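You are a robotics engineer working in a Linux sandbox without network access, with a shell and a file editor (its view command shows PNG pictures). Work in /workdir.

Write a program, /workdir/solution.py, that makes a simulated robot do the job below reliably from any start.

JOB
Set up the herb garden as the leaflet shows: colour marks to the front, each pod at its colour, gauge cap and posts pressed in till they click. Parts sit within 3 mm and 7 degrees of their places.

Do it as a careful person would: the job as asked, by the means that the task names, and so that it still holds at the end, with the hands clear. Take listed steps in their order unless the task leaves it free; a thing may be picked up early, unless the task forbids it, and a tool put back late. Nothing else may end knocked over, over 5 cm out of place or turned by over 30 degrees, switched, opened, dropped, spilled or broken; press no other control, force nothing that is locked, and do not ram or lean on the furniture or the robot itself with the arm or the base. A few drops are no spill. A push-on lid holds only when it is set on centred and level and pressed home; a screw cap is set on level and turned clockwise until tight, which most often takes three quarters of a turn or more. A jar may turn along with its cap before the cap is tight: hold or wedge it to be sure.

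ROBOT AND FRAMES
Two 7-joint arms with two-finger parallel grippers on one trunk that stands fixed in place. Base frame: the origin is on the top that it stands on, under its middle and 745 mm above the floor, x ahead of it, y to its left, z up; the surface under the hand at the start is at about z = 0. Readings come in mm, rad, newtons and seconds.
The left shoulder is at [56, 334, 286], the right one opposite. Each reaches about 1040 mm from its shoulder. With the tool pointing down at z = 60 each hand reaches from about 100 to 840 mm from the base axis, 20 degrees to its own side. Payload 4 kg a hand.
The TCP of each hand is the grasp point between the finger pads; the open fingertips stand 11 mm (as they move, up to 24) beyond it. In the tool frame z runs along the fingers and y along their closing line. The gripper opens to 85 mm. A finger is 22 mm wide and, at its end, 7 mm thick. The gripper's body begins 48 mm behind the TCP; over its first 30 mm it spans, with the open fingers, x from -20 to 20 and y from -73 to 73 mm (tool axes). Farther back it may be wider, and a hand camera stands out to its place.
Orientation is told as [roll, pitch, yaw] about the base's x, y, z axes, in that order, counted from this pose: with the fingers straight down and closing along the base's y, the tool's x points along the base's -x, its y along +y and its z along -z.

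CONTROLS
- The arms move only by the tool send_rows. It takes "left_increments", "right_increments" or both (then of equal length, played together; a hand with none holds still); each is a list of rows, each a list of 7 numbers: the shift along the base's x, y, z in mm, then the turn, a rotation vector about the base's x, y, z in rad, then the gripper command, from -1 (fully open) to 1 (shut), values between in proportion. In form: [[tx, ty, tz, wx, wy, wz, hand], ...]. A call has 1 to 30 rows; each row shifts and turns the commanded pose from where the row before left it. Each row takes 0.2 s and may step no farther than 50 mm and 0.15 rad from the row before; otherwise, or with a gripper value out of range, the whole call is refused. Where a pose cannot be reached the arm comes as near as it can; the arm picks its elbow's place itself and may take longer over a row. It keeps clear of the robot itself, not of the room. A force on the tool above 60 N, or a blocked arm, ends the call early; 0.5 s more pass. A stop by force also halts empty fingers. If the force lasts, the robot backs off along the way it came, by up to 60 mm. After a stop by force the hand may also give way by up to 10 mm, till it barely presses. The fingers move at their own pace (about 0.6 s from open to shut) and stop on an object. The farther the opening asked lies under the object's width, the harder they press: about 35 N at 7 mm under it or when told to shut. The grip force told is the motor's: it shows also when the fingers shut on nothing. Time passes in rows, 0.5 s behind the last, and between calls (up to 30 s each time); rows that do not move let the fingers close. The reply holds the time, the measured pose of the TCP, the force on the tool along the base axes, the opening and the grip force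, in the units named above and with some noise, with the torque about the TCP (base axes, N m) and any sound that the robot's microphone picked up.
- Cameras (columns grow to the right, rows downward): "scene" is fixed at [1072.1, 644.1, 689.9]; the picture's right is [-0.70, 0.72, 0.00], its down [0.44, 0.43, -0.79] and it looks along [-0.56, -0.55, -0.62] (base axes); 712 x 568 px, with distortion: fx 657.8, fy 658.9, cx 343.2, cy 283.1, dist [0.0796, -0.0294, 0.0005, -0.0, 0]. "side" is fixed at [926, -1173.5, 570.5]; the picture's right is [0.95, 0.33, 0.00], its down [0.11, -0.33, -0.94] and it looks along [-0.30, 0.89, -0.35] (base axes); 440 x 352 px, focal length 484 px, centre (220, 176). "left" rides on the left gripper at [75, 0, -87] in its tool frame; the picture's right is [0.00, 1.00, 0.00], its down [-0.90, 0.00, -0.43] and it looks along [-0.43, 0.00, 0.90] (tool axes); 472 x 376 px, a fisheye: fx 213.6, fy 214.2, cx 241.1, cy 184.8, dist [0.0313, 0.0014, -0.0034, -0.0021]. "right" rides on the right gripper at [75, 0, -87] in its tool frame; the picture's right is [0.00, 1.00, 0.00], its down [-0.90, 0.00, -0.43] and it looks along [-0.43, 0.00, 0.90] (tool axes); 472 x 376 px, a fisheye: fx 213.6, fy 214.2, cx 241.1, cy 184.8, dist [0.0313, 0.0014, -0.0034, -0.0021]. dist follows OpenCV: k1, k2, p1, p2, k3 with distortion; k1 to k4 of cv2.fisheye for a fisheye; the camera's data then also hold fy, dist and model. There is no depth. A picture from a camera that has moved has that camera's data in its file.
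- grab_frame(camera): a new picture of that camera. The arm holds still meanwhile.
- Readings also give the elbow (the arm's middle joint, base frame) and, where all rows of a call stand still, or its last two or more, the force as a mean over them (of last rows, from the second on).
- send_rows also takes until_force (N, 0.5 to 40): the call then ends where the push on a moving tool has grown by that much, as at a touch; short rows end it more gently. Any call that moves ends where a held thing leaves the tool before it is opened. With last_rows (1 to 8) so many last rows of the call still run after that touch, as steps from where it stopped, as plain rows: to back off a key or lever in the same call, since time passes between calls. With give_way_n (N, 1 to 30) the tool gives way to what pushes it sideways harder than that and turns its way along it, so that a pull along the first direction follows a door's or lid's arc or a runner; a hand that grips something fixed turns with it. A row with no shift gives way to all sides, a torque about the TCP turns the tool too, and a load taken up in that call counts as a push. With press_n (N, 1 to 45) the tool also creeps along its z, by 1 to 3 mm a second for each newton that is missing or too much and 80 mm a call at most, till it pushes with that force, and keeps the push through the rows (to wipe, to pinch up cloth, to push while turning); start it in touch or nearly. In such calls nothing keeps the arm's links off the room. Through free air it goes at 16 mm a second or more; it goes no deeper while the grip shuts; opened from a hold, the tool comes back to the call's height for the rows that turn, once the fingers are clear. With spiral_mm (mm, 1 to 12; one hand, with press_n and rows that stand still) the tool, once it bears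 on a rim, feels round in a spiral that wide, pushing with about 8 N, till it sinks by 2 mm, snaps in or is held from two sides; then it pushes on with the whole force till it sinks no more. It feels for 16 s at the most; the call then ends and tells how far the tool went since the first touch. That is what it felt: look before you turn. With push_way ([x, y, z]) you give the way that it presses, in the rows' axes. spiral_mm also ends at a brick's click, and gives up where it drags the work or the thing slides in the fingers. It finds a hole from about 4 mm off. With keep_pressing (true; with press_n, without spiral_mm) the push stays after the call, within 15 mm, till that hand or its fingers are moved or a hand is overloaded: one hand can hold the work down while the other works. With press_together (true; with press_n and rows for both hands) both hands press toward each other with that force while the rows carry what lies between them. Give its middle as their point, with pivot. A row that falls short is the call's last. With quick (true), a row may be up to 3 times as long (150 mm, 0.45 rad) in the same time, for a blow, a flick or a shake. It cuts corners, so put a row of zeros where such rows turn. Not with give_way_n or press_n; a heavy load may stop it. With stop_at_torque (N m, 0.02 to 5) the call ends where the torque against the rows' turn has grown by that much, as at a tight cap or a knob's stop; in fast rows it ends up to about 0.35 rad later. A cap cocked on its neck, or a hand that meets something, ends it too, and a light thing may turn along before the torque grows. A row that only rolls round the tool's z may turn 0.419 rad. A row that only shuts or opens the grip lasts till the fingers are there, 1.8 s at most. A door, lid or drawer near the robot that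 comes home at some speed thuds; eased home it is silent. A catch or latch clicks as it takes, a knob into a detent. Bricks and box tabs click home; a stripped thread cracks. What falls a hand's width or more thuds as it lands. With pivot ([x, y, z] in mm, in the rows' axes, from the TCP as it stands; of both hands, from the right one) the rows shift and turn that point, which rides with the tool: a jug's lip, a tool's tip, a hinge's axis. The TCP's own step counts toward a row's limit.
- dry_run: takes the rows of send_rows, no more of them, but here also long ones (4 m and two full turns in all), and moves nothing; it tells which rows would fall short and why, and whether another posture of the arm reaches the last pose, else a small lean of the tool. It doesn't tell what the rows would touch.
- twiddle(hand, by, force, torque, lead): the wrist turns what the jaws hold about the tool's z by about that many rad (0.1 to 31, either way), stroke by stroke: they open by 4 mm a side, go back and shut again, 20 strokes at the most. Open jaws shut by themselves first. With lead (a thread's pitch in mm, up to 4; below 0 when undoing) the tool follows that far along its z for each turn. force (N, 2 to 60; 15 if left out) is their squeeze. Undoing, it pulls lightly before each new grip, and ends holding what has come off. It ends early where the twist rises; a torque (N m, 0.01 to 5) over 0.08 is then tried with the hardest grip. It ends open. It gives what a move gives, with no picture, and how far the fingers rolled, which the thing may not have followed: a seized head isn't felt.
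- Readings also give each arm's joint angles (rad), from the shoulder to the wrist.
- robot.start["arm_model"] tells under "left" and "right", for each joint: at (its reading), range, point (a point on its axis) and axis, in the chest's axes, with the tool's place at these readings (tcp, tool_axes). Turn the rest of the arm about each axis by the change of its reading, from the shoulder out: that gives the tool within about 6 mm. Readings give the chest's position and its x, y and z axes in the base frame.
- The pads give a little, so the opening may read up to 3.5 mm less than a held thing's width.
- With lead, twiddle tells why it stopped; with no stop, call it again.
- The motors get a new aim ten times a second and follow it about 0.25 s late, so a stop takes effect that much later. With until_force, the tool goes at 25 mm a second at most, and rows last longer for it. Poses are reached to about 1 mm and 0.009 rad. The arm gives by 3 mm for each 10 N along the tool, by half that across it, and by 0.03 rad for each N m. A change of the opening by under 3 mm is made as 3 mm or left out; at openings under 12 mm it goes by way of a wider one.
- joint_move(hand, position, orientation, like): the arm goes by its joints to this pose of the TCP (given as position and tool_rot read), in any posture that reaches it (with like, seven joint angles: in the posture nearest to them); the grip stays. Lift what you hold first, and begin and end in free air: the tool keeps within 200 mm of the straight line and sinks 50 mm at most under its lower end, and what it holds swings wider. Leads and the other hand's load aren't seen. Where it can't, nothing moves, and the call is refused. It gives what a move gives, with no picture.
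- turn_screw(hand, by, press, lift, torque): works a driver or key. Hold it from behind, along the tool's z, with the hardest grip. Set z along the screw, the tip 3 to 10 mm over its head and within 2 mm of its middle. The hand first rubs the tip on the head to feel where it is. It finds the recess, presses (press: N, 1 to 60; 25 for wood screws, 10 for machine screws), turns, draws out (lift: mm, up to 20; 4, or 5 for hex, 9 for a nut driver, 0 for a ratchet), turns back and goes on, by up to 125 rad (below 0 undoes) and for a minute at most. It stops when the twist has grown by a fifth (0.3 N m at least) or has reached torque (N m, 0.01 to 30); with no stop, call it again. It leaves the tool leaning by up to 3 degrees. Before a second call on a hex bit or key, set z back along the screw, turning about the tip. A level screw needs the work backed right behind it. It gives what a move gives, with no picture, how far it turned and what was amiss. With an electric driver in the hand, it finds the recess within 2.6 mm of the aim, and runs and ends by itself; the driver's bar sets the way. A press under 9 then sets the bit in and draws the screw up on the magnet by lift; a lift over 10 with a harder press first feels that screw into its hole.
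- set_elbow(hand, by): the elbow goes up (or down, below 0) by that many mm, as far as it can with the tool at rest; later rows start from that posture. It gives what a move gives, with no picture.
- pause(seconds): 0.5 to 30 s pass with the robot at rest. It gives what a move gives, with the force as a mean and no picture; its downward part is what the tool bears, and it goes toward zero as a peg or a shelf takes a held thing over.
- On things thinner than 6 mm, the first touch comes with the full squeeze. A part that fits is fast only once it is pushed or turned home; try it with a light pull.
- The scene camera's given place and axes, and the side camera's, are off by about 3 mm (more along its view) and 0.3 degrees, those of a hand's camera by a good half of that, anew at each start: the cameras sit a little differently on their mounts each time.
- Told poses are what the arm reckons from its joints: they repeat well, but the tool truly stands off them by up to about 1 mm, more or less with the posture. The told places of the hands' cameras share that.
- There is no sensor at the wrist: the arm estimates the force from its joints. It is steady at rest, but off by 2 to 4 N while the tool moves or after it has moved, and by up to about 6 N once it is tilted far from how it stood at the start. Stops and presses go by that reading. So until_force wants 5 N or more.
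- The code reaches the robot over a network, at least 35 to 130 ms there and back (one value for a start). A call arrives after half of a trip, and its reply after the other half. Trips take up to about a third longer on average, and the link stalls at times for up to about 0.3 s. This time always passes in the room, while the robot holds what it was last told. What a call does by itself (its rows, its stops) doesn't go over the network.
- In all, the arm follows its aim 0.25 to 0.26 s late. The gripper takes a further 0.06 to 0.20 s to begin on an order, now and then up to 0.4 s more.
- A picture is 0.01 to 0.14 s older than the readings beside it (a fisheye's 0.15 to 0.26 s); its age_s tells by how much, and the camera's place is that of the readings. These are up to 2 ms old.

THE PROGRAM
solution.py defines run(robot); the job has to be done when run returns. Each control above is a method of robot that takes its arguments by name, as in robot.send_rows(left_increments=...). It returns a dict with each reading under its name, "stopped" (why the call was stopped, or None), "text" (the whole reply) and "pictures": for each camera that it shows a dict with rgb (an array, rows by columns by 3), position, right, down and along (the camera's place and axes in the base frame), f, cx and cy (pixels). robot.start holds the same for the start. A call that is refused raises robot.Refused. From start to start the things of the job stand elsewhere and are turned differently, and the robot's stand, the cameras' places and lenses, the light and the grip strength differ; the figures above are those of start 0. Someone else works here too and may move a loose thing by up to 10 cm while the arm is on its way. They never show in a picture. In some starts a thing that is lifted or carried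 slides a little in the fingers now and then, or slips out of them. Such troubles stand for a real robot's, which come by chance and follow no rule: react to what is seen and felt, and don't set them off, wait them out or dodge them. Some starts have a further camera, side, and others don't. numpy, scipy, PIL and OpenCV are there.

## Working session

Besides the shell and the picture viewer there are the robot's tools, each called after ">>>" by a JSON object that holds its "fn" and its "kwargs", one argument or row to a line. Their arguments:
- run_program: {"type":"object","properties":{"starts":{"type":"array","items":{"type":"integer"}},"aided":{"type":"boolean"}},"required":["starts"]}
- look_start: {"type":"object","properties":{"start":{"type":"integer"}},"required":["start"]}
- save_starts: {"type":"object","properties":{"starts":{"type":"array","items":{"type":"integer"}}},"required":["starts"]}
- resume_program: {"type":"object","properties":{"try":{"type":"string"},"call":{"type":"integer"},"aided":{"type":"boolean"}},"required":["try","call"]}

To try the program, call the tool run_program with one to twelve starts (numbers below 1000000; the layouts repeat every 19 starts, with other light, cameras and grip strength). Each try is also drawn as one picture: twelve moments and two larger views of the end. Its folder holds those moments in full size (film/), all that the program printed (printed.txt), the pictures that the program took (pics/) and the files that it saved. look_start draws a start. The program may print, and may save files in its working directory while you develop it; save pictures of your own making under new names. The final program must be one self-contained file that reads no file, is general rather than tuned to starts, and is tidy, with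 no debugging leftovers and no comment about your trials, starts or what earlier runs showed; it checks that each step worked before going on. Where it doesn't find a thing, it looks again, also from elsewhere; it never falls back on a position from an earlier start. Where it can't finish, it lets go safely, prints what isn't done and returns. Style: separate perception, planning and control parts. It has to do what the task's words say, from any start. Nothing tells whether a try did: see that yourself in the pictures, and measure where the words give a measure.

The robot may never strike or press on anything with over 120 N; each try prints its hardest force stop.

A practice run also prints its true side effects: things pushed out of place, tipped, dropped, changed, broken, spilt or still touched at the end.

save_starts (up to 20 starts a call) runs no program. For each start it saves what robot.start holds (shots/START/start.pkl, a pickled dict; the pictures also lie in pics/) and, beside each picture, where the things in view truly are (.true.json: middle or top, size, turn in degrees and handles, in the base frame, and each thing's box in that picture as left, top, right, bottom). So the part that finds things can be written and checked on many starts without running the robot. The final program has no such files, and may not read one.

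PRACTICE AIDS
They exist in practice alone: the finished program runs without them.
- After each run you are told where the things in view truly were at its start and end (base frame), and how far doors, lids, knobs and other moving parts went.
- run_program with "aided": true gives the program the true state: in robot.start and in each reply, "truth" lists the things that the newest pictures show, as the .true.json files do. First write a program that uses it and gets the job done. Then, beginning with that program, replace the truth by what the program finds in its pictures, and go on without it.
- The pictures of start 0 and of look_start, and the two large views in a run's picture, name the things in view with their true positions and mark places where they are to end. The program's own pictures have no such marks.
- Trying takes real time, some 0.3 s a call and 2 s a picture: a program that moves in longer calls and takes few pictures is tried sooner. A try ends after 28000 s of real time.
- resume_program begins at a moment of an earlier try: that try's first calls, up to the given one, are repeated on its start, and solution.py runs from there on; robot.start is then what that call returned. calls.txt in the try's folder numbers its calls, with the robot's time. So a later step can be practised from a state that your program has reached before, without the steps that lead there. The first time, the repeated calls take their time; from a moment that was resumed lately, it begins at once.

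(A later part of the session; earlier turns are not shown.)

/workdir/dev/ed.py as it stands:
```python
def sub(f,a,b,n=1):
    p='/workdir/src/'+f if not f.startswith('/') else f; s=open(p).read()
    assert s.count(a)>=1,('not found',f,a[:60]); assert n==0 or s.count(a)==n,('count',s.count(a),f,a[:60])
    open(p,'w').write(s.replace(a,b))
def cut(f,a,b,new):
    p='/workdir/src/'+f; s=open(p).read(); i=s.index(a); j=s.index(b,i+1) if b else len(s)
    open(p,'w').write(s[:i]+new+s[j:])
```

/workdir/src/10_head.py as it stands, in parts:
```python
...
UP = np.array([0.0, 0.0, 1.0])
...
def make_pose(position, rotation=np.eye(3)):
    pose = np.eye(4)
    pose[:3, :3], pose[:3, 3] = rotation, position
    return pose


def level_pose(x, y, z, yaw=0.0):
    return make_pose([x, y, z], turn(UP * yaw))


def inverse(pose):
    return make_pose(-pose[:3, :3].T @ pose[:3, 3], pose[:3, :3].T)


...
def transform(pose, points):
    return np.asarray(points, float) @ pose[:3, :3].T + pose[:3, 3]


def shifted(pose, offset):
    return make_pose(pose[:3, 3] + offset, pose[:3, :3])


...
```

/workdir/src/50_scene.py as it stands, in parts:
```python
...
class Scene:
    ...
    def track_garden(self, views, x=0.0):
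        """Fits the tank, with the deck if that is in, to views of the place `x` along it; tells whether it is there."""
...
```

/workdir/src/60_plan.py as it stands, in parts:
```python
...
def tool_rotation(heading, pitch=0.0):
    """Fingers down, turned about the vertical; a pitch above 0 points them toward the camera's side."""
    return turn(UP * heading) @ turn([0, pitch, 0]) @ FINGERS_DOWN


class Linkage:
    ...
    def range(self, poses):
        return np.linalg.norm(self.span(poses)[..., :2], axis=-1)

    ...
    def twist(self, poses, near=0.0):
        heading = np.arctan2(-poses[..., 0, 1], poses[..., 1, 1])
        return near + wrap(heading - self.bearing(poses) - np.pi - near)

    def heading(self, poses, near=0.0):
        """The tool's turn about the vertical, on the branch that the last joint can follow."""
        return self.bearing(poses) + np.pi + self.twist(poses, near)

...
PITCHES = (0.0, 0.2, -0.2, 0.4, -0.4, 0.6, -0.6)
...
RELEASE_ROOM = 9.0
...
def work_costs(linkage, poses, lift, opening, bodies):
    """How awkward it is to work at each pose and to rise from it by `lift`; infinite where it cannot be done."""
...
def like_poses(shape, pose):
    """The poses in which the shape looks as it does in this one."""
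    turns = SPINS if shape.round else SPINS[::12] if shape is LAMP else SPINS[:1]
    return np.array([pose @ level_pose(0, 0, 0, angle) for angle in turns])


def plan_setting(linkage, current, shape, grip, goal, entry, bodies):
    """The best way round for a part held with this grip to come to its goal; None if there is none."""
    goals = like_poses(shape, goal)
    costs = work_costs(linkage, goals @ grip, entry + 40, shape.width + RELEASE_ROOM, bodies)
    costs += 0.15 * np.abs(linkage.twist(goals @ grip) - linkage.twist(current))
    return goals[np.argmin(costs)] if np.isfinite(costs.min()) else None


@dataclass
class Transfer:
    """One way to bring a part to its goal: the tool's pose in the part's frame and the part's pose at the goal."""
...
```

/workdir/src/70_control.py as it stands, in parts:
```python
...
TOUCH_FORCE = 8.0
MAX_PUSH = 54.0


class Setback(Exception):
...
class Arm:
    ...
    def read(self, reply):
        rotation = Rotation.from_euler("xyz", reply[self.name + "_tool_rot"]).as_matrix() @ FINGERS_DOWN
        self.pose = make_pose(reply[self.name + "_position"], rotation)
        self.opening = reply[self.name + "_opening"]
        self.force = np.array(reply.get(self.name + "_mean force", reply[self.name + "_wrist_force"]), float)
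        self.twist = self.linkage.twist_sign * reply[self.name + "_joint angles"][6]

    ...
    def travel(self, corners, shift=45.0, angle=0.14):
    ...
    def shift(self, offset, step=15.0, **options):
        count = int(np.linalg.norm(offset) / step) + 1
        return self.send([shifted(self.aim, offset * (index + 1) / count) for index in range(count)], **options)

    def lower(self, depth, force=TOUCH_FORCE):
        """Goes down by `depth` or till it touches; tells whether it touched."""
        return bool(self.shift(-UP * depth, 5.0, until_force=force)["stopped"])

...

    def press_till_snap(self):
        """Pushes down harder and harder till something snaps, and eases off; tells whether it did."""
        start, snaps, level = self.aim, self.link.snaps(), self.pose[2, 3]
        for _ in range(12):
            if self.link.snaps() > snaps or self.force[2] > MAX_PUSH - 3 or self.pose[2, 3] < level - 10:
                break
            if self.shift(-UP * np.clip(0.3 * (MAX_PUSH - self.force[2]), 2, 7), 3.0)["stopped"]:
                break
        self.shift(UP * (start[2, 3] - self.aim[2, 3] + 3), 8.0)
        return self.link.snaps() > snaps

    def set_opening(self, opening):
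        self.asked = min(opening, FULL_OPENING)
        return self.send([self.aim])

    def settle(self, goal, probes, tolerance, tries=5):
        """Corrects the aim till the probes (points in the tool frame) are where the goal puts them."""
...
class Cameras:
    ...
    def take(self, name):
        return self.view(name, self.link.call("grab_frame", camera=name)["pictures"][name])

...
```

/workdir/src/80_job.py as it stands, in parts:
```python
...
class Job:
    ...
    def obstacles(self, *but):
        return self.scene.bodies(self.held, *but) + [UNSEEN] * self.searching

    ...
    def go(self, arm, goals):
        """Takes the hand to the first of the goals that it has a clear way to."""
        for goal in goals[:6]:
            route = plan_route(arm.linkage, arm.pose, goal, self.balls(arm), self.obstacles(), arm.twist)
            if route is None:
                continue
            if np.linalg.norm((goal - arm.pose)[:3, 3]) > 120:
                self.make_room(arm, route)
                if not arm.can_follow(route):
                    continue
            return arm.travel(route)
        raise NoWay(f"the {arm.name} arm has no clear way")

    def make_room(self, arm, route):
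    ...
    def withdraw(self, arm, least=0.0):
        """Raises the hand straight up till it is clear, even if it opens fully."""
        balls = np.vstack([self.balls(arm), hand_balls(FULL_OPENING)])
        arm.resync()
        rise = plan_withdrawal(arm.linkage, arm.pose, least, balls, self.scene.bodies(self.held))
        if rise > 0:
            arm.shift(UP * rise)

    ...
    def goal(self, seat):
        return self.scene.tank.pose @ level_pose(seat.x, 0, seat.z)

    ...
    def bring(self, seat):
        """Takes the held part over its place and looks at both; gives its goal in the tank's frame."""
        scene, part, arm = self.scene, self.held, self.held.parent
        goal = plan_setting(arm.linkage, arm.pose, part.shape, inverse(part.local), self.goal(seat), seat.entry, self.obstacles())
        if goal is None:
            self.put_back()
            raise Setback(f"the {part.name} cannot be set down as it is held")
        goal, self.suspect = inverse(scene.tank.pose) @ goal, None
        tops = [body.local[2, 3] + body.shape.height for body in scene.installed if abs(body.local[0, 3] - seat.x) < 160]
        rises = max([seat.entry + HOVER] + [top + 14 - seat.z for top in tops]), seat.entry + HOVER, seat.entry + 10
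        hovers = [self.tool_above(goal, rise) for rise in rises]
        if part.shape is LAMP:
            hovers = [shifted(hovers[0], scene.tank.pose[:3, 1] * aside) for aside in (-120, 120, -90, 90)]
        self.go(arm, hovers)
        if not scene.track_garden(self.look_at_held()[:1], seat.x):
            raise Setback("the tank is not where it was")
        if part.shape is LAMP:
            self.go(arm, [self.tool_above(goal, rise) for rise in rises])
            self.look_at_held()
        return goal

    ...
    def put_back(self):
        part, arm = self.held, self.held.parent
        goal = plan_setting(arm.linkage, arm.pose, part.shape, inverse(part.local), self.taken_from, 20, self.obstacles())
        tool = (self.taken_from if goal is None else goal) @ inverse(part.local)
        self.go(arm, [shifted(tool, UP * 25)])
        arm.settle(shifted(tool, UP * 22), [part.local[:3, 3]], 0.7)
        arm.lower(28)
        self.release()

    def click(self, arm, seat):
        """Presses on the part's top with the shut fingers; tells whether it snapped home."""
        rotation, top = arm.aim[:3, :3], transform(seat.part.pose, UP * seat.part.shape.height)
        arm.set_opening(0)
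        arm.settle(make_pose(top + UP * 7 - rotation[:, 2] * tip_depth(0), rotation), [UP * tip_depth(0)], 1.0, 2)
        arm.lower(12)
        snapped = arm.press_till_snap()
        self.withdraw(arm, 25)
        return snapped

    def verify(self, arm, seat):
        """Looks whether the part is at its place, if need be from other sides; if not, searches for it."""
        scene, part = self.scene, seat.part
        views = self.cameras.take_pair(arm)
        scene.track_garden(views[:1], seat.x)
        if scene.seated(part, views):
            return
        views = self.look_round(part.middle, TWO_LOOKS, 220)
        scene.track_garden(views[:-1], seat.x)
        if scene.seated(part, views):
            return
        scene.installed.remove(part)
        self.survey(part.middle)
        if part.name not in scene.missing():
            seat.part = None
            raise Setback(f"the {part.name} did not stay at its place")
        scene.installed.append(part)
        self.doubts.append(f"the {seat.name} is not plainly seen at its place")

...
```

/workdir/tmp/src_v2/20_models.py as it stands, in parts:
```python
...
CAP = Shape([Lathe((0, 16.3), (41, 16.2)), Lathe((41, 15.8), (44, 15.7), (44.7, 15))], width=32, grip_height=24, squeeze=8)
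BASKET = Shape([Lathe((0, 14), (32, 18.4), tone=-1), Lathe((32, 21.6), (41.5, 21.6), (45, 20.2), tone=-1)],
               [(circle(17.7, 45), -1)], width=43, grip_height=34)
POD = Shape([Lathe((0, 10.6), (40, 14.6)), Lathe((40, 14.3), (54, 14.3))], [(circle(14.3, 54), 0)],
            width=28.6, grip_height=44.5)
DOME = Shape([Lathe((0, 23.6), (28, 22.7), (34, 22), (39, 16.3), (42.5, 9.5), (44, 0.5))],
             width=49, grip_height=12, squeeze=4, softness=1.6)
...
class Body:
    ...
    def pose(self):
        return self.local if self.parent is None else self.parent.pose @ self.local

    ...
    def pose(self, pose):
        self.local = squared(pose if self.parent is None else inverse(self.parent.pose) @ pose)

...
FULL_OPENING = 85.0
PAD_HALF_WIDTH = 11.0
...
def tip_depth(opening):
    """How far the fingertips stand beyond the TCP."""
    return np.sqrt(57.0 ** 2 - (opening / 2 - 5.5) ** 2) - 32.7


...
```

```bash
cd /workdir && cat dev/wrap.py dev/load.py dev/ed.py dev/build.sh dev/blk.sh dev/t19.py dev/t16.py; ls runs | tail -40
```

```text
# ---- development wrapper (never part of the final program)
import pickle, time, json, os, traceback, builtins
np.set_printoptions(precision=2, suppress=True, linewidth=220)
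_cfg = json.load(open('/workdir/dev/cfg.json')) if os.path.exists('/workdir/dev/cfg.json') else {}
_G = {'calls': 0, 'pics': 0, 'job': None, 'truth': None, 't': 0, 'step': -1, 'odd': {}}
def _log(*a):
    with open('log.txt', 'a') as f: builtins.print(*a, file=f)
def print(*a):
    _log('!!', *a); builtins.print(f"t{_G['t']}", *a)
def _p(P):
    return f"{P[:3,3].round(1)} yaw {np.degrees(yaw_of(P)):.2f} tilt {(P[:2,2]*1000).round()}"
def _rel(P):
    j = _G['job']; return _p(inverse(j.scene.tank.pose) @ P)
class _Robot:
    def __init__(s, r): s._r = r; s.Refused = r.Refused; s.start = r.start
    def __getattr__(s, n):
        f = getattr(s._r, n)
        def call(**k):
            r = f(**k); _G['calls'] += 1
            if r.get('truth'): _G['truth'] = r['truth']
            _G['t'] = r.get('time_s', _G['t'])
            if n == 'send_rows':
                h = 'left' if 'left_increments' in k else 'right'; rows = np.array(k[h + '_increments']); o = {a: b for a, b in k.items() if 'increments' not in a and a != 'push_way'}
                extra = {a: b for a, b in r.items() if not a.startswith(('left_', 'right_', 'chest', 'stopped', 'left joints', 'right joints')) and a not in ('text', 'pictures', 'time_s', 'truth')}
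                st = r['stopped']; st = '' if not st else 'TOUCH' if 'as much as was asked' in st else 'STOP ' + st
                _log(f"   #{_G['calls']} t{_G['t']} {h[0]} n{len(rows)} d{rows[:,:3].sum(0).round(1)} w{(rows[:,3:6].sum(0)*1000).round()} {o or ''} -> {r[h+'_position']} F{np.round(r.get(h+'_mean force', r[h+'_wrist_force']),1)} o{r[h+'_opening']}/{r[h+'_grip_force']} {st} {extra or ''}")
            elif n == 'dry_run':
                if 'short' in r['text']: _log('   dry', r['text'][:200])
            elif n == 'grab_frame':
                if 'heard' in r: _log('   heard in picture call', r['heard'])
            else: _log(f"   #{_G['calls']}", n, k, r['text'][:300])
            return r
        return call
def _wrap(cls, name, after=None, before=None):
    if name not in cls.__dict__: return
    f = cls.__dict__[name]; static = isinstance(f, staticmethod); f = f.__func__ if static else f
    def g(*a, **k):
        try: before and before(*a, **k)
        except Exception: _log('wrapper:', traceback.format_exc()[-200:])
        r = f(*a, **k)
        if after:
            try: after(r, *a, **k)
            except Exception: _log('wrapper:', traceback.format_exc()[-200:])
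        return r
    setattr(cls, name, staticmethod(g) if static else g)
_fit_shape = fit_shape
def fit_shape(*a, **k):
    _G['fit'] = r = _fit_shape(*a, **k); return r
_slide = slide_to_edges
def slide_to_edges(*a, **k):
    r = _slide(*a, **k); _G['edge'] = r[0]; _G['edges'] = (_G.get('edges', []) + [round(float(r[0]), 2)])[-4:]; return r
def _f(): f = _G['fit']; return f"{f.support:.2f}/{f.weakest:.2f}/{f.count}"
def _bodies(j): return [(b.name, next(n for n, v in globals().items() if v is b.shape), b.pose, b is j.held) for b in j.scene.bodies()]
_NAMES = {'herb garden tank': 'tank', 'planting deck': 'deck', 'grow lamp': 'lamp', 'level float': 'float', 'pod basket': 'basket', 'pod dome': 'dome',
          'basil pod': 'green pod', 'chive pod': 'purple pod', 'dill pod': 'yellow pod', 'chilli pod': 'red pod'}
def _compare(j):
    for t in _G['truth'] or []:
        n = _NAMES.get(t['name'], t['name']); bs = [b for b in j.scene.bodies() if b.name == n]
        if not j.seats: continue
        b = min(bs, key=lambda b: np.linalg.norm(b.middle - t['centre']), default=None)
        d = np.array([99, 99, 99.]) if b is None else np.array(t['centre']) - b.middle
        if b is not None and b is j.held:
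            _log(f"    true held - belief, tool axes {(d @ b.parent.pose[:3,:3]).round(1)} tilt {t['tilt']} vs {np.degrees(lean_of(b.pose)):.1f}" + (' SLID' if np.linalg.norm(d) > 3.2 or abs(t['tilt'] - np.degrees(lean_of(b.pose))) > 2.5 else ''))
        elif np.linalg.norm(d) > 6 or abs(t['tilt'] - np.degrees(lean_of(b.pose))) > 5:
            key = (n, tuple(np.round(np.array(t['centre']) / 6)), round(t['tilt'] / 5))
            if key not in _G['odd']: _G['odd'][key] = 1; _log('    ODD', n, t['centre'], 'yaw', t['yaw'], 'tilt', t['tilt'], 'true - belief', d.round())
def _take(v, cams, name):
    _G['pics'] += 1; j = _G['job']; v.tag = _G['pics']
    d = dict(v.__dict__); d['_maps'] = {}; d['image'] = v.image.astype(np.float16)
    pickle.dump({'view': d, 'name': name, 'bodies': _bodies(j), 'truth': _G['truth'], 'tools': {h: (a.pose, a.opening) for h, a in j.arms.items()}}, open(f'v{v.tag:03d}.pkl', 'wb'))
    _log(f"  pic {v.tag} {name} #{_G['calls']}"); _compare(j)
_wrap(Cameras, 'take', _take)
def _save(r, job, *a):
    _G['step'] += 1
    rb = job.link.robot; job.link.robot = None; fv = job.cameras.first_views; job.cameras.first_views = []; st = job.link.start; job.link.start = None
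    class P(pickle.Pickler):
        def persistent_id(s, o):
            if isinstance(o, Shape): return ('S', next(n for n, v in globals().items() if v is o))
            if isinstance(o, type) and o.__name__ in globals() and globals()[o.__name__] is o and o.__module__ == Job.__module__: return ('C', o.__name__)
    P(open(f"state{_G['step']:02d}.pkl", 'wb')).dump((job, _G['step'], _G['calls']))
    job.link.robot = rb; job.cameras.first_views = fv; job.link.start = st
    _log(f" saved state {_G['step']} at call {_G['calls']}")
def _restore(path, robot):
    class U(pickle.Unpickler):
        def persistent_load(s, i): return globals()[i[1]]
    job, step, calls = U(open(path, 'rb')).load()
    job.link.robot, job.link.start = robot, robot.start; _G.update(job=job, step=step, calls=calls)
    if job.seats:
        new = leaflet_steps([s.name.split()[0] for s in job.seats[7:11]])
        for n, o in zip(new, job.seats): n.part = o.part
        job.seats = new[:_cfg.get('until')]
    return job
_wrap(Job, '__init__', before=lambda j, r: _G.update(job=j))
_inst = Job.install
def _install(j, seat):
    if seat.part is not None and _cfg.get('state') and not _G.get('going'): return
    _G['going'] = True
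    _log(f"== {seat.name} {seat.x} t{_G['t']} cpu {time.process_time():.0f}"); _inst(j, seat); _save(None, j)
Job.install = _install
_wrap(Job, 'recover', None, lambda j: (_log(f"== recover t{_G['t']}"), _save(None, j)))
def _prepared(r, j):
    _log('tank', _p(j.scene.tank.pose), 'missing', j.scene.missing(), [s.name for s in j.seats[7:11]])
    for b in j.scene.loose: _log('  ', b.name, _p(b.pose))
    _save(r, j)
_wrap(Job, 'prepare', _prepared)
_wrap(Scene, 'search', lambda r, s, *a, **k: _log(' search, missing then', s.missing()))
_wrap(Scene, 'find_front', lambda r, s, *a, **k: _log(' front', r))
_wrap(Scene, 'find_tank', lambda r, s, *a, **k: _log(' find_tank', r, s.tank and _p(s.tank.pose)))
_wrap(Scene, 'calibrate', lambda r, s, v: _log(' calib', _f(), None if r is None else (r[:3, 3].round(2), (Rotation.from_matrix(r[:3, :3]).as_rotvec() * 1000).round(1)), 'tank', _p(s.tank.pose)))
_wrap(Scene, 'refine', lambda r, s, part, views: _log('  refine', r, part.name, f"edge {_G['edge']:.2f}", _p(part.pose)))
_wrap(Scene, 'seated', lambda r, s, part, views: _log('  seated', r, f"edge {_G['edges'][-len(views):]}", _f(), _rel(_G['fit'].pose)))
_wrap(Scene, 'track_garden', lambda r, s, *a, **k: _log('  garden', r, _f(), _p(_G['fit'].pose)))
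_wrap(Scene, 'track_held', lambda r, part, view, tool: _log('  held', round(float(r), 2), 'moved', (inverse(tool) @ part.pose - _G['loc'])[:3, 3].round(1), (turn_between(_G['loc'], inverse(tool) @ part.pose) * 1000).round()), lambda part, view, tool: _G.update(loc=inverse(tool) @ part.pose))
_wrap(Job, 'choose', lambda r, j, seat: _log(' choose', r[0].name, r[0].pose[:3, 3].round(), r[1].hand, f'pitch {np.arcsin(np.hypot(*r[1].grip[:2,2])):.1f} cost {r[1].cost:.1f}'))
def _heldrel(r, *a, **k):
    j = _G['job']
    if j.held is not None and np.linalg.norm((j.held.pose - j.scene.tank.pose)[:2, 3]) < 170: _log('    part in tank frame', _rel(j.held.pose), '' if r is None else round(float(r), 2))
for _n in ('lower', 'wiggle', 'settle'): _wrap(Arm, _n, _heldrel)
_run = run
def run(robot):
    robot = _Robot(robot)
    try:
        if _cfg.get('state'):
            job = _restore(_cfg['state'], robot)
            if _cfg.get('recover'): job.recover()
            print(bool(job.work()), job.doubts); job.finish()
        else: _run(robot)
    except Exception:
        _log(traceback.format_exc()); print(traceback.format_exc()[-200:])
    _log(f"end t{_G['t']} cpu {time.process_time():.0f}")
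import sys,pickle,glob,time,json
for f in sorted(glob.glob('/workdir/src/[0-9]*.py')): exec(compile(open(f).read(),f,'exec'))
np.set_printoptions(precision=2,suppress=True,linewidth=200)
def overlay(shape,pose,v,size=360,others=(),pad=6):
    o=Outline(shape,pose,v,others)
    if len(o.pixels)==0: return np.zeros((size,size,3),np.uint8)
    gap,w=o.match(1.5)
    lo,hi=o.pixels.min(0)-pad,o.pixels.max(0)+pad; c=(lo+hi)/2; s=size/(hi-lo).max()
    A=np.array([[s,0,size/2-s*c[0]],[0,s,size/2-s*c[1]]])
    im=cv2.warpAffine((255*(v.image[...,::-1].clip(0,255)/255)**0.7*(0.6+0.4*v.free[...,None])).astype(np.uint8),A,(size,size),flags=cv2.INTER_CUBIC)
    for p,g,ww in zip(o.pixels,gap,w):
        q=(p*s+A[:,2]); cv2.circle(im,(int(q[0]*16),int(q[1]*16)),16,(0,255,0) if abs(g)<.7 and ww>.15 else (0,0,255),-1,cv2.LINE_AA,4)
    return im
def sheet(ims,cols,name='/workdir/tmp/a.png'):
    ims=list(ims)
    while len(ims)%cols: ims.append(ims[0]*0)
    cv2.imwrite(name,np.vstack([np.hstack(ims[i:i+cols]) for i in range(0,len(ims),cols)]))
def shot(i):
    s = pickle.load(open(f'/workdir/shots/{i}/start.pkl', 'rb')); d = {}
    for c in s['pictures']:
        for o in json.load(open(f'/workdir/shots/{i}/pics/000_{c}.true.json'))['things']: d[(o['name'], tuple(o['centre']))] = o
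    return s, list(d.values())
def revive(d):
    v=View.__new__(View); v.__dict__.update(d); v._maps={}; return v
def views(run):
    o=pickle.load(open(glob.glob(f'/workdir/runs/{run}/views.pkl')[0],'rb'))
    return {k:([revive(d) for d in vs] if k not in('truth','calhand') else vs) for k,vs in o.items()}
def pic(v,size=(472,376)):
    return cv2.resize((255*(v.image[...,::-1].clip(0,255)/255)**0.8*(0.55+0.45*v.free[...,None])+np.array([60,0,0])*(1-v.free[...,None])).clip(0,255).astype(np.uint8),size,interpolation=cv2.INTER_AREA)
def V(run,i):
    o=pickle.load(open(glob.glob(f'/workdir/runs/{run}/v{i:03d}.pkl')[0],'rb')); v=revive(o['view']); v.image=v.image.astype(np.float32)
    v.bodies=[Body(n,globals()[s],p) for n,s,p,h in o['bodies']]; v.held=next((b for b,x in zip(v.bodies,o['bodies']) if x[3]),None); v.truth=o['truth']; v.tools=o['tools']; v.name=o['name']
    return v
import re
def zoom(v,shape,pose,size=480,pad=10,gamma=.55,every=2):
    o=Outline(shape,pose,v)
    if not len(o.pixels): return np.zeros((size,size,3),np.uint8)
    lo,hi=o.pixels.min(0)-pad,o.pixels.max(0)+pad; c=(lo+hi)/2; s=size/(hi-lo).max(); A=np.array([[s,0,size/2-s*c[0]],[0,s,size/2-s*c[1]]])
    im=cv2.warpAffine(v.image[...,::-1],A,(size,size),flags=cv2.INTER_CUBIC); im=(255*(im.clip(0,255)/np.percentile(im,98)).clip(0,1)**gamma).astype(np.uint8)
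    for q in o.pixels[::every]*s+A[:,2]: cv2.circle(im,(int(q[0]),int(q[1])),1,(0,0,255),-1)
    return im
def helds(run):
    out=[]
    for blk in open(f'runs/{run}/log.txt').read().split('== ')[1:]:
        for n in re.findall(r'pic (\d+) scene #\d+\n(?:    .*\n)*  held',blk): out.append(int(n)-1)
    return out
def remask(v):
    v.free[:]=0; v.free[3:-3,3:-3]=1
    for pose,op in v.tools.values():
        for blk in hand_blocks(op): v.hide(transform(pose,blk),1)
        b=hand_balls(op); b=b[b[:,2]<-70]; v.hide_balls(ball_centres(pose,b),b[:,3])
    return v
def sub(f,a,b,n=1):
    p='/workdir/src/'+f if not f.startswith('/') else f; s=open(p).read()
    assert s.count(a)>=1,('not found',f,a[:60]); assert n==0 or s.count(a)==n,('count',s.count(a),f,a[:60])
    open(p,'w').write(s.replace(a,b))
def cut(f,a,b,new):
    p='/workdir/src/'+f; s=open(p).read(); i=s.index(a); j=s.index(b,i+1) if b else len(s)
    open(p,'w').write(s[:i]+new+s[j:])
#!/bin/bash
# usage: build.sh [dev files...]
cd /workdir; cat src/[0-9]*.py "$@" > solution.py; python -c "import ast;ast.parse(open('solution.py').read())" && wc -l solution.py
#!/bin/bash
# blk.sh run pattern [nth]: print the block of the log
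awk -v p="$2" -v n="${3:-1}" '/^==/{on=0} $0 ~ "^== " p {c++; if(c==n) on=1} on' /workdir/runs/$1/log.txt | sed -E 's/  +/ /g; s/\[ /[/g; s/w\[-?0\. -?0\. -?0\.\] ?//; s/until_force/uf/' | cut -c1-${W:-150}
exec(open('dev/load.py').read())
out={}
for run in sys.argv[1:]:
    txt=open(f'runs/{run}/log.txt').read()
    seats=None; final=V(run,helds(run)[-1]); tank=[x for x in final.bodies if x.name=='tank'][0]
    parts=[(x.name,x.shape,inverse(tank.pose)@x.pose) for x in final.bodies if x.name not in('tank','leaflet','deck','lamp')]
    ns=[int(n) for n in re.findall(r'pic (\d+) scene #\d+\n(?:    .*\n)*  garden.*\n  seated',txt)]
    for n in ns[:-1]:
        h,s=V(run,n-1),V(run,n); sc=Scene(); sc.tank=[x for x in h.bodies if x.name=='tank'][0]
        sc.installed=[x for x in h.bodies if x.name not in('tank','leaflet') and np.linalg.norm((x.pose-sc.tank.pose)[:2,3])<150]
        at=(inverse(sc.tank.pose)@h.tools[h.name][0])[0,3]
        for name,shape,loc in parts:
            if abs(loc[0,3]-at)>70 or shape in (FLOAT,POST): continue
            b=Body(name,shape,sc.tank.pose@loc); same=[x for x in sc.installed if x.shape is shape and np.linalg.norm(x.middle-b.middle)<5]
            here=[x for x in sc.installed if x.shape is not DECK and np.linalg.norm((x.middle-b.middle)[:2])<5]
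            need={DOME:2,POD:1,BASKET:0,CAP:1}[shape]
            if len(here)-len(same)!=need: continue
            b=same[0] if same else b
            ok=sc.seated(b,[h,s]); e=[slide_to_edges(shape,b.pose,[v],1,1,[])[0] for v in (h,s)]
            pat=[(c,w,p) for c,w,p in KINDS[name].pattern if w>0][:1]
            if shape is DOME: col=[1-np.nanmean(seen_colour([v],'dark',transform(b.pose,circle(19.5,13,count=16)))) for v in (h,s)]
            elif shape is BASKET: col=[np.nanmean(seen_colour([v],'dark',transform(b.pose,circle(19.8,45,count=16)))) for v in (h,s)]
            else: col=[np.nanmean(seen_colour([v],pat[0][0],transform(b.pose,pat[0][2]))) for v in (h,s)]
            out.setdefault((name.split()[-1],bool(same)),[]).append([ok,*e,*col])
for k in sorted(out):
    r=np.array(out[k],float); print(k,len(r),'ok',r[:,0].mean().round(2),*[f'{n}{np.nanpercentile(r[:,i+1],[0,5,50,95,100])}' for i,n in enumerate(('eh','es','ch','cs'))])
exec(open('dev/load.py').read())
def crop(v,point,span,size=400,gamma=.7):
    c=v.project(np.array(point,float)); s=size/(2*span*v.focal[0]/np.linalg.norm(v.eye-point)); A=np.array([[s,0,size/2-s*c[0]],[0,s,size/2-s*c[1]]])
    im=cv2.warpAffine(v.image[...,::-1],A,(size,size),flags=cv2.INTER_CUBIC); return (255*(im.clip(0,255)/255)**gamma).astype(np.uint8)
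if __name__=='__main__':
    run=sys.argv[1]; p=eval(sys.argv[2]); span=float(sys.argv[3])
    sheet([crop(V(run,int(n)),p,span,360) for n in sys.argv[4:]],min(4,len(sys.argv)-4))
002_start13
003_start0
004_start0
005_start0
006_start13
006_start16
006_start7
007_start0
008_start0
009_start1
009_start2
010_start3
010_start4
010_start5
010_start6
010_start7
010_start8
011_start10
011_start13
011_start16
011_start3
011_start4
011_start5
011_start6
011_start7
011_start8
011_start9
012_start11
012_start12
012_start14
012_start15
012_start17
012_start18
012_start19
012_start20
012_start21
012_start26
012_start35
012_start8
```

```bash
cd /workdir && W=190 dev/blk.sh 012_start26 cap | tail -42; echo ------; W=190 dev/blk.sh 012_start21 post 1 | tail -45
```

```text
 #91 t150.1 r n1 d[0. 0. 0.] -> [653.5, -241.9, 52.6] F[-0.3 -1.2 2. ] o31.9/34.3 
 #92 t151.3 r n3 d[0. 0. 25.] -> [653.6, -242.2, 77.5] F[-0.7 0.2 -0.4] o31.9/34.0 
 #93 t154.3 l n12 d[-116.1 331.1 220.7] w[-0. 1. 442.] -> [411.2, 483.0, 365.5] F[2.3 0.2 0.6] o27.0/0.1 
 #95 t158.2 r n16 d[-127. 392. 90.] w[-1. 0. 744.] -> [526.5, 149.6, 167.9] F[0.3 1.5 1.2] o31.9/33.8 
 pic 33 right #96
 pic 34 scene #97
 held 0.82 moved [-0. -0. -0.3] [0. 1. 0.]
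 garden True 0.82/0.78/700 [528.5 151. 0.3] yaw 12.56 tilt [-0. 0.]
 #98 t159.8 r n2 d[0.6 -0.6 -10. ] -> [527.0, 148.9, 157.1] F[1. 0.3 1. ] o31.9/34.0 
 #99 t160.8 r n2 d[0.9 -0.2 -2.5] -> [527.9, 149.4, 155.2] F[0.7 0. 1.7] o31.9/34.2 
 #100 t161.8 r n2 d[0.3 -0.6 -1.2] -> [528.5, 148.1, 154.3] F[1.5 -0.5 1.9] o31.9/34.2 
 part in tank frame [0.1 -0.5 105.8] yaw 30.19 tilt [-2. -1.] 0.48
 #101 t164.6 r n9 d[0. 0. -40.8] {'uf': 8.0} -> [528.3, 148.3, 119.9] F[-0.2 -0.5 0.9] o31.9/34.9 TOUCH 
 part in tank frame [-0.1 -0.2 71.4] yaw 30.19 tilt [-2. -1.] 1.0
 #102 t165.6 r n1 d[0. 0. 0.] -> [528.3, 148.3, 119.8] F[-0.1 -0.4 0.4] o40.7/0.1 
 #103 t166.8 r n3 d[0. 0. 42.7] -> [528.1, 148.1, 163.1] F[-0.9 0.8 0.9] o40.7/0.0 
 pic 35 right #104
 garden True 0.83/0.80/774 [528.2 151.2 0. ] yaw 12.60 tilt [0. 0.]
 #105 t168.1 r n1 d[0. 0. 0.] -> [528.2, 148.1, 162.8] F[-0.9 0.8 1. ] o0.0/22.7 
 #106 t169.1 r n2 d[-0.1 -1.1 -12.3] -> [528.6, 146.6, 150.0] F[-0.1 2.2 0.5] o0.0/23.3 
 #107 t170.6 r n3 d[0. 0. -12.] {'uf': 8.0} -> [529.3, 147.3, 143.2] F[1.3 -0.2 1.9] o0.0/24.2 TOUCH 
 #108 t171.8 r n3 d[0. 0. -7.] -> [529.3, 147.1, 142.9] F[0. -0.8 8.9] o0.0/24.6 
 #109 t173.0 r n3 d[0. 0. -7.] -> [530.1, 146.9, 142.3] F[-1.2 -2.5 15.6] o0.0/24.9 
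 #110 t174.2 r n3 d[0. 0. -7.] -> [530.5, 147.4, 142.1] F[-3.6 -5.6 24.9] o0.0/25.3 
 #111 t175.4 r n3 d[0. 0. -7.] -> [530.5, 147.4, 142.0] F[-6.8 -7.5 33.9] o0.0/24.9 
 #112 t176.6 r n3 d[0. 0. -6.] -> [530.4, 147.4, 141.9] F[-8.8 -9.8 40.4] o0.0/25.0 
 #113 t177.5 r n2 d[0. 0. -4.1] -> [530.5, 147.3, 142.1] F[-10.8 -11.6 45.7] o0.0/25.1 
 #114 t178.3 r n1 d[0. 0. -2.5] -> [530.5, 147.3, 142.0] F[-12. -13. 49.6] o0.0/24.8 
 #115 t179.1 r n1 d[0. 0. -2.] -> [530.4, 147.4, 142.0] F[-12.8 -13.9 52.2] o0.0/24.7 
 #116 t180.9 r n6 d[0. 0. 45.6] -> [528.5, 146.8, 146.3] F[1.1 0.5 -0.2] o0.0/22.2 
 #117 t181.9 r n2 d[0. 0. 25.] -> [528.3, 146.8, 171.9] F[0. 0.6 0.6] o0.0/22.3 
 #118 t182.7 r n1 d[0. 0. 0.] -> [528.4, 146.8, 171.1] F[-0.2 0.6 0.3] o0.0/22.8 
 #119 t183.8 r n3 d[0. 0. -12.] {'uf': 8.0} -> [528.4, 146.7, 159.3] F[0.2 0.2 0.5] o0.0/22.5 
 #120 t185.0 r n3 d[0. 0. -7.] -> [528.3, 146.8, 152.5] F[0.6 0.8 0.1] o0.0/22.7 
 #121 t186.2 r n3 d[0. 0. -7.] -> [528.6, 147.0, 145.8] F[1.1 1.2 1.9] o0.0/21.7 
 #122 t187.4 r n3 d[0. 0. 17.] -> [529.0, 146.8, 163.2] F[-0.8 0.3 1. ] o0.0/22.3 
 #123 t188.5 r n2 d[0. 0. 25.] -> [528.7, 147.1, 187.5] F[-0.8 1.5 0.8] o0.0/22.4 
 pic 36 right #124
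 pic 37 scene #125
 garden True 0.82/0.80/758 [529.3 150.6 0.1] yaw 12.54 tilt [0. 0.]
 seated True edge [0.61, 0.42] 0.86/0.72/84 [0. -0.1 71.5] yaw 30.00 tilt [-1. 1.]
 saved state 3 at call 125
------
== post -148.5 t486.9 cpu 42
 choose post [395. 328. 4.] left pitch 0.0 cost 0.1
 #385 t491.9 l n19 d[-189.5 526.2 75.3] w[124. 138. 1031.] -> [329.5, 345.4, 232.1] F[-1.9 -0.1 1.4] o85.1/0.0 
 pic 129 left #386
 refine True post edge 0.52 [395.1 328. 4. ] yaw 0.00 tilt [1. 1.]
 #387 t493.3 l n4 d[65.1 -17.6 -10. ] w[1. 1. 0.] -> [395.2, 327.8, 222.1] F[-0.8 0.3 0.1] o31.5/0.0 
 pic 130 left #388
 refine True post edge 0.36 [395.2 328.3 4. ] yaw 0.00 tilt [-0. -0.]
 #389 t496.4 l n12 d[0. 0. -59.7] {'uf': 8.0} -> [395.3, 328.0, 162.3] F[-0.5 0.2 1.3] o31.5/0.1 
 #390 t497.5 l n1 d[0. 0. 0.] -> [395.3, 328.0, 162.4] F[-0.6 0.2 1.5] o17.9/25.5 
 #391 t498.7 l n3 d[0. 0. 25.] -> [394.8, 327.9, 187.3] F[-0.6 0.2 -1.5] o17.9/25.4 
 #393 t501.1 l n9 d[121.9 -257.3 99.5] w[-2. -5. -514.] -> [516.8, 70.1, 286.8] F[-0.8 0.7 -0.3] o17.9/25.6 
 pic 131 left #394
 pic 132 scene #395
 held 0.63 moved [-0.1 -0.4 -0. ] [1. -1. 0.]
 garden True 0.74/0.51/505 [520.1 -77.6 0.2] yaw -89.22 tilt [0. 1.]
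 #396 t503.3 l n4 d[-0.1 1. -36.6] -> [517.3, 71.5, 250.2] F[-0.7 0.7 0. ] o17.9/25.4 
 part in tank frame [-148.7 0.1 91.7] yaw 59.83 tilt [-4. -5.] 0.22
 #397 t506.1 l n10 d[0. 0. -45.2] {'uf': 8.0} -> [517.0, 71.9, 209.4] F[-0.3 -0.2 2. ] o17.9/25.5 TOUCH 
 part in tank frame [-149.1 -0.2 50.9] yaw 59.83 tilt [-4. -5.] 1.0
 #398 t507.2 l n1 d[0. 0. 0.] -> [517.0, 71.9, 209.3] F[-0.2 -0.1 1.6] o27.0/0.0 {'heard': 'thud'}
 #399 t508.8 l n5 d[0. 0. 64.] -> [516.8, 71.4, 273.0] F[-0.3 0.4 0.8] o27.0/0.0 
 pic 133 left #400
 ODD dome [623.0, -137.0, 22.0] yaw -108.0 tilt 180 true - belief [102. -12. -70.]
 garden True 0.87/0.83/504 [519.1 -78. 0.3] yaw -89.25 tilt [0. 1.]
 #401 t510.1 l n1 d[0. 0. 0.] -> [516.8, 71.2, 273.4] F[-0.2 0.1 0.8] o0.0/27.5 
 #402 t511.2 l n3 d[0. 0. -12.] {'uf': 8.0} -> [517.0, 71.2, 261.2] F[-0.5 0. 2. ] o0.0/27.7 
 #403 t512.4 l n3 d[0. 0. -7.] -> [516.6, 71.5, 254.5] F[-0.9 -0.2 1.7] o0.0/28.1 
 #404 t513.5 l n3 d[0. 0. -7.] -> [517.8, 71.0, 253.0] F[-1.3 0.1 8.8] o0.0/24.2 
 #405 t514.6 l n3 d[0. 0. -7.] -> [519.0, 69.7, 252.6] F[-1.1 0.3 18.3] o0.0/24.6 
 #406 t515.8 l n3 d[0. 0. -7.] -> [516.9, 70.8, 251.6] F[-6.3 2.8 28.6] o0.0/25.0 {'heard': 'snap'}
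 #407 t517.1 l n4 d[0. 0. 31.] -> [516.5, 71.8, 264.8] F[-1.4 -0.4 0.4] o0.0/27.7 
 #408 t518.1 l n2 d[0. 0. 25.] -> [516.7, 71.7, 289.9] F[-0.6 0.2 0.6] o0.0/27.8 
 saved state 18 at call 408
```

View /workdir/start0/pics/000_scene.png

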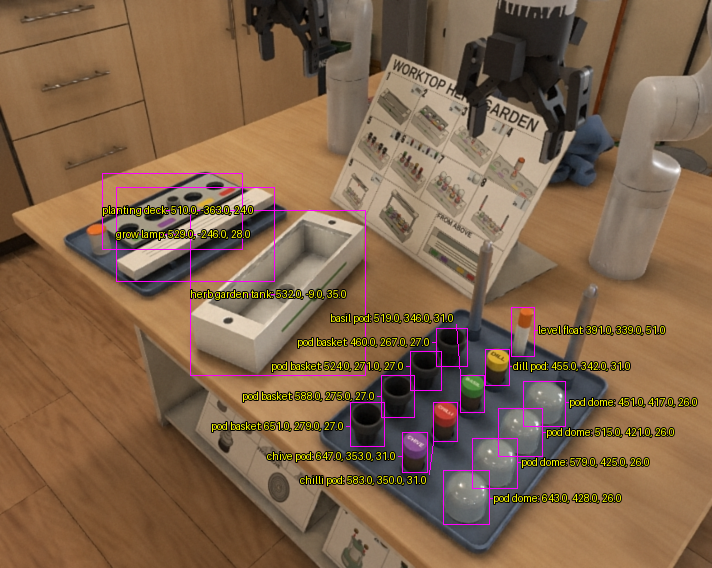

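```bash
cd /workdir && cp -r src tmp/src_v3 && cat > tmp/e1.py <<'EOF'
exec(open('/workdir/dev/ed.py').read())
cut('60_plan.py','def plan_setting(','@dataclass\nclass Transfer','''def plan_setting(linkage, current, shape, grip, goal, entry, drop, bodies):
    """The best way round for a part held with this grip to come to its goal, or to `drop` above it; None if there is none."""
    goals = like_poses(shape, goal)
    for rise in (0, drop):
        tools = level_pose(0, 0, rise) @ goals @ grip
        costs = work_costs(linkage, tools, entry + 40, shape.width + RELEASE_ROOM, bodies)
        costs += 0.15 * np.abs(linkage.twist(tools) - linkage.twist(current))
        if np.isfinite(costs.min()):
            return goals[np.argmin(costs)]
    return None


def plan_presses(linkage, current, top, bodies):
    """Poses in which the shut fingertips bear on the point `top`, the best first."""
    poses, costs = [], []
    for change, pitch in product((0, 0.5, -0.5, 1.0, -1.0, 1.6, -1.6), PITCHES):
        rotation = tool_rotation(linkage.heading(current) + change, pitch)
        lowest = -np.sign(np.round(rotation[2, 0], 3)) * (PAD_HALF_WIDTH - 2)
        poses.append(make_pose(top - rotation @ [lowest, 0, tip_depth(0)], rotation))
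        costs.append(0.3 * abs(change) + 15 * abs(pitch))
    costs = costs + work_costs(linkage, np.array(poses), 25, 0, bodies)
    return [poses[index] for index in np.argsort(costs) if np.isfinite(costs[index])]


''')
cut('70_control.py','    def press_till_snap','    def set_opening','''    def press_till_snap(self):
        """Pushes down harder and harder, giving way sideways, till something snaps, and eases off; tells whether it did."""
        start, snaps, level = self.aim, self.link.snaps(), self.pose[2, 3]
        for _ in range(12):
            if self.link.snaps() > snaps or self.force[2] > MAX_PUSH - 3 or self.pose[2, 3] < level - 10:
                break
            push = UP * np.clip(0.3 * (MAX_PUSH - self.force[2]), 2, 7)
            if self.shift(SIDEWAYS_GIVE * self.force * [1, 1, 0] * (self.force[2] > TOUCH_FORCE) - push, 3.0)["stopped"]:
                break
        self.shift((start - self.aim)[:3, 3] + UP * 3, 8.0)
        return self.link.snaps() > snaps

''')
sub('70_control.py','MAX_PUSH = 54.0\n','MAX_PUSH = 54.0\nSIDEWAYS_GIVE = 0.15    # mm for each N\n')
sub('80_job.py','''        """Takes the hand to the first of the goals that it has a clear way to."""''','''        """Takes the hand to the first of the goals that it has a clear way to, and gives that goal."""''')
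sub('80_job.py','''            return arm.travel(route)
''','''            arm.travel(route)
            return goal
''')
sub('80_job.py','''        goal = plan_setting(arm.linkage, arm.pose, part.shape, inverse(part.local), self.goal(seat), seat.entry, self.obstacles())
''','''        goal = plan_setting(arm.linkage, arm.pose, part.shape, inverse(part.local), self.goal(seat), seat.entry,
                            seat.slack - 1, self.obstacles())
''')
sub('80_job.py','self.taken_from, 20, self.obstacles())','self.taken_from, 20, 5, self.obstacles())')
cut('80_job.py','    def click(','    def verify(','''    def click(self, arm, seat):
        """Presses on the part's top with the shut fingers; tells whether it snapped home."""
        arm.asked = FULL_OPENING if arm.opening < 10 else arm.asked
        self.withdraw(arm, 25 * (arm.opening < 10))
        self.scene.track_garden([self.cameras.take(arm.name)], seat.x)
        top = transform(seat.part.pose, UP * seat.part.shape.height)
        presses = plan_presses(arm.linkage, arm.pose, top, self.obstacles(seat.part))
        arm.set_opening(0)
        over = self.go(arm, [shifted(press, UP * 12) for press in presses])
        arm.settle(over, [UP * tip_depth(0)], 1.0, 2)
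        arm.lower(17)
        snapped = arm.press_till_snap()
        self.withdraw(arm, 25)
        return snapped

''')
EOF
python tmp/e1.py; grep -n "seat.clicks" -A6 src/80_job.py | tail -12; grep -h "heard" runs/01[12]_*/log.txt | grep -v snap | cut -c1-150 | head
```

```text
296-        if height() > seat.slack:
297-            arm.wiggle(10, 4)
298-        if height() > seat.slack:
299-            self.look_at_held()
--
373:        if seat.clicks:
374-            self.scene.track_garden([self.cameras.take(arm.name)], seat.x)
375-            if self.link.snaps() > snaps or any(self.click(arm, seat) for _ in range(2)):
376-                return
377-            self.doubts.append(f"no click was heard from the {seat.name}")
378-        self.verify(arm, seat)
379-
   #417 t554.9 r n3 d[ 0.  0. 39.] w[0. 0. 0.]  -> [554.0, 57.0, 279.7] F[-0.9  2.  -1.2] o57.2/0.1  {'heard': 'thud'}
   #398 t507.2 l n1 d[0. 0. 0.] w[0. 0. 0.]  -> [517.0, 71.9, 209.3] F[-0.2 -0.1  1.6] o27.0/0.0  {'heard': 'thud'}
!! Not sure: no click was heard from the cap.
```

```bash
cd /workdir && cat > tmp/e2.py <<'EOF'
exec(open('/workdir/dev/ed.py').read())
sub('80_job.py','''        arm.asked = FULL_OPENING if arm.opening < 10 else arm.asked
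        self.withdraw(arm, 25 * (arm.opening < 10))
''','')
sub('80_job.py','''            self.scene.track_garden([self.cameras.take(arm.name)], seat.x)
            if self.link.snaps() > snaps or any(self.click(arm, seat) for _ in range(2)):''','''            if self.link.snaps() > snaps or any(self.click(arm, seat) for _ in range(3)):''')
sub('/workdir/dev/t19.py',"need={DOME:2,POD:1,BASKET:0,CAP:1}[shape]","need={'dome':2,'pod':1,'basket':0,'cap':1}[name.split()[-1]]")
EOF
python tmp/e2.py; grep -l thud runs/01[12]_*/log.txt; grep -B12 -A6 "t554.9" runs/01[12]_*/log.txt | cut -c1-170 | sed 's/^runs.//' | head -30; time python dev/t19.py 012_start11 012_start12 012_start14 012_start15 012_start17 012_start18 012_start19 012_start20 012_start8 012_start26 012_start35
```

```text
runs/011_start8/log.txt
runs/012_start21/log.txt
011_start8/log.txt-  pic 110 right #411
011_start8/log.txt-    true held - belief, tool axes [-2.5 -0.9 13.4] tilt 1 vs 0.5 SLID
011_start8/log.txt-  pic 111 scene #412
011_start8/log.txt-    true held - belief, tool axes [-2.5 -0.9 13.4] tilt 1 vs 0.5 SLID
011_start8/log.txt-  held True 0.62/0.00/308 moved [-1.4  1.2  1.9] [   1. -116.  -18.]
011_start8/log.txt-  garden True 0.95/0.94/295 [555.6  62.4   0.1] yaw -82.11 tilt [-0. -0.]
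011_start8/log.txt-   #413 t549.4 r n5 d[117.3  15.1  -4.9] w[115.  19. -18.]  -> [554.3, 56.8, 263.4] F[-1.5 -0.3 -2.4] o48.0/35.3  
011_start8/log.txt-   #414 t550.4 r n2 d[-0.5  0.1 -3.4] w[0. 0. 0.]  -> [553.5, 57.4, 260.8] F[-1.3  1.  -1.1] o48.0/35.7  
011_start8/log.txt-    part in tank frame [ -0.3   0.  233.2] yaw -0.05 tilt [-8.  5.] 0.37
011_start8/log.txt-   #415 t551.9 r n5 d[  0.    0.  -20.2] w[0. 0. 0.] {'until_force': 8.0} -> [553.6, 57.4, 241.3] F[-3.5  0.2  1.3] o48.0/35.8  
011_start8/log.txt-    part in tank frame [ -0.5   0.1 213.7] yaw -0.10 tilt [0. 5.] 0.0
011_start8/log.txt-   #416 t553.7 r n1 d[0. 0. 0.] w[0. 0. 0.]  -> [552.5, 57.3, 240.5] F[-2.8  1.1 -1.9] o57.6/1.1  
011_start8/log.txt:   #417 t554.9 r n3 d[ 0.  0. 39.] w[0. 0. 0.]  -> [554.0, 57.0, 279.7] F[-0.9  2.  -1.2] o57.2/0.1  {'heard': 'thud'}
011_start8/log.txt-  pic 112 right #418
011_start8/log.txt-    ODD lamp [421.0, 63.0, 10.0] yaw -84.0 tilt 180 true - belief [-135.    1. -215.]
011_start8/log.txt-  garden True 0.99/0.86/297 [555.9  62.4  -0. ] yaw -82.03 tilt [-0.  0.]
011_start8/log.txt-  seated False edge 0.44 0.70/0.09/388 [ -0.2  -1.3 228. ] yaw 0.09 tilt [11. 10.]
011_start8/log.txt- saved state 19 at call 418
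011_start8/log.txt-   #419 t558.9 r n16 d[-117.7 -467.3   87.8] w[ -175.   213. -1894.]  -> [435.7, -410.2, 367.1] F[ 1.2  2.  -0.6] o57.2/0.0  
--
012_start20/log.txt-  pic 134 scene #415
012_start20/log.txt-    true held - belief, tool axes [-0.1  1.   0.1] tilt 2 vs 0.4
012_start20/log.txt-  held 0.7 moved [0.  0.  0.2] [-0.  1. -0.]
012_start20/log.txt-   #416 t546.4 r n2 d[ -0.7   0.1 -10.3] w[-0.  0.  5.]  -> [457.7, -44.3, 261.7] F[-0.9 -1.6 -0.7] o48.1/42.0  
012_start20/log.txt-   #417 t547.4 r n2 d[-0.5 -0.1 -3.2] w[-0. -0. -4.]  -> [457.0, -44.8, 257.8] F[-0.2 -1.4 -0.7] o48.1/42.6  
012_start20/log.txt-   #418 t548.4 r n2 d[-0.   0.3 -0.5] w[ 0.  0. -4.]  -> [457.3, -44.1, 257.5] F[ 0.1 -1.5 -0.8] o48.1/42.3  
012_start20/log.txt-   #419 t549.4 r n2 d[-0.3 -0.2 -0.3] w[ 0. -0.  5.]  -> [457.3, -43.9, 257.8] F[ 0.1 -1.5 -0.9] o48.1/42.5  
012_start20/log.txt-   #420 t550.4 r n2 d[-0.3 -0.4 -0.5] w[-0. -0.  5.]  -> [456.3, -44.2, 257.0] F[ 0.3 -1.1 -1.2] o48.1/42.7  
012_start20/log.txt-    part in tank frame [ -0.    0.7 231.9] yaw 0.25 tilt [-3. -1.] 1.29
012_start20/log.txt-   #421 t551.7 r n4 d[  0.    0.  -18.9] w[0. 0. 0.] {'until_force': 8.0} -> [457.7, -44.3, 240.4] F[ 1.1 -3.5  2.6] o48.1/41.8  
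('basket', False) 68 ok 0.24 eh[-0.01  0.02  0.09  0.21  0.24] es[-0.04  0.02  0.13  0.26  0.38] ch[0.   0.   0.12 0.36 0.45] cs[0.   0.01 0.24 0.52 0.84]
('basket', True) 88 ok 1.0 eh[0.42 0.45 0.63 0.74 0.76] es[0.17 0.25 0.53 0.64 0.67] ch[0.   0.05 0.46 0.88 0.98] cs[0.03 0.22 0.48 0.92 1.  ]
('cap', False) 11 ok 0.18 eh[0.06 0.07 0.14 0.2  0.23] es[-0.02  0.02  0.12  0.31  0.36] ch[0.19 0.19 0.26 0.32 0.33] cs[0.   0.   0.02 0.47 0.63]
('cap', True) 67 ok 1.0 eh[0.11 0.35 0.58 0.63 0.65] es[0.21 0.25 0.43 0.54 0.59] ch[0.17 0.5  1.   1.   1.  ] cs[0.69 0.75 1.   1.   1.  ]
('dome', False) 88 ok 0.94 eh[0.06 0.11 0.27 0.37 0.44] es[-0.05  0.14  0.38  0.55  0.71] ch[0.01 0.3  0.5  0.86 0.93] cs[0.1  0.21 0.53 0.87 0.94]
('dome', True) 66 ok 0.98 eh[0.17 0.22 0.35 0.47 0.54] es[0.04 0.18 0.32 0.4  0.52] ch[1. 1. 1. 1. 1.] cs[1. 1. 1. 1. 1.]
('pod', False) 88 ok 0.93 eh[0.05 0.09 0.27 0.39 0.43] es[-0.05  0.01  0.17  0.37  0.39] ch[0.   0.   0.   0.   0.01] cs[0.   0.   0.   0.17 0.36]
('pod', True) 88 ok 1.0 eh[0.31 0.37 0.54 0.81 0.83] es[0.05 0.19 0.31 0.45 0.47] ch[0.55 0.8  0.98 1.   1.  ] cs[0.52 0.8  0.99 1.   1.  ]/workdir/dev/t19.py:23: RuntimeWarning: Mean of empty slice
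  else: col=[np.nanmean(seen_colour([v],pat[0][0],transform(b.pose,pat[0][2]))) for v in (h,s)]
/workdir/dev/t19.py:22: RuntimeWarning: Mean of empty slice
  elif shape is BASKET: col=[np.nanmean(seen_colour([v],'dark',transform(b.pose,circle(19.8,45,count=16)))) for v in (h,s)]
/workdir/dev/t19.py:21: RuntimeWarning: Mean of empty slice
  if shape is DOME: col=[1-np.nanmean(seen_colour([v],'dark',transform(b.pose,circle(19.5,13,count=16)))) for v in (h,s)]

real	0m33.617s
user	0m32.166s
sys	0m1.378s
```

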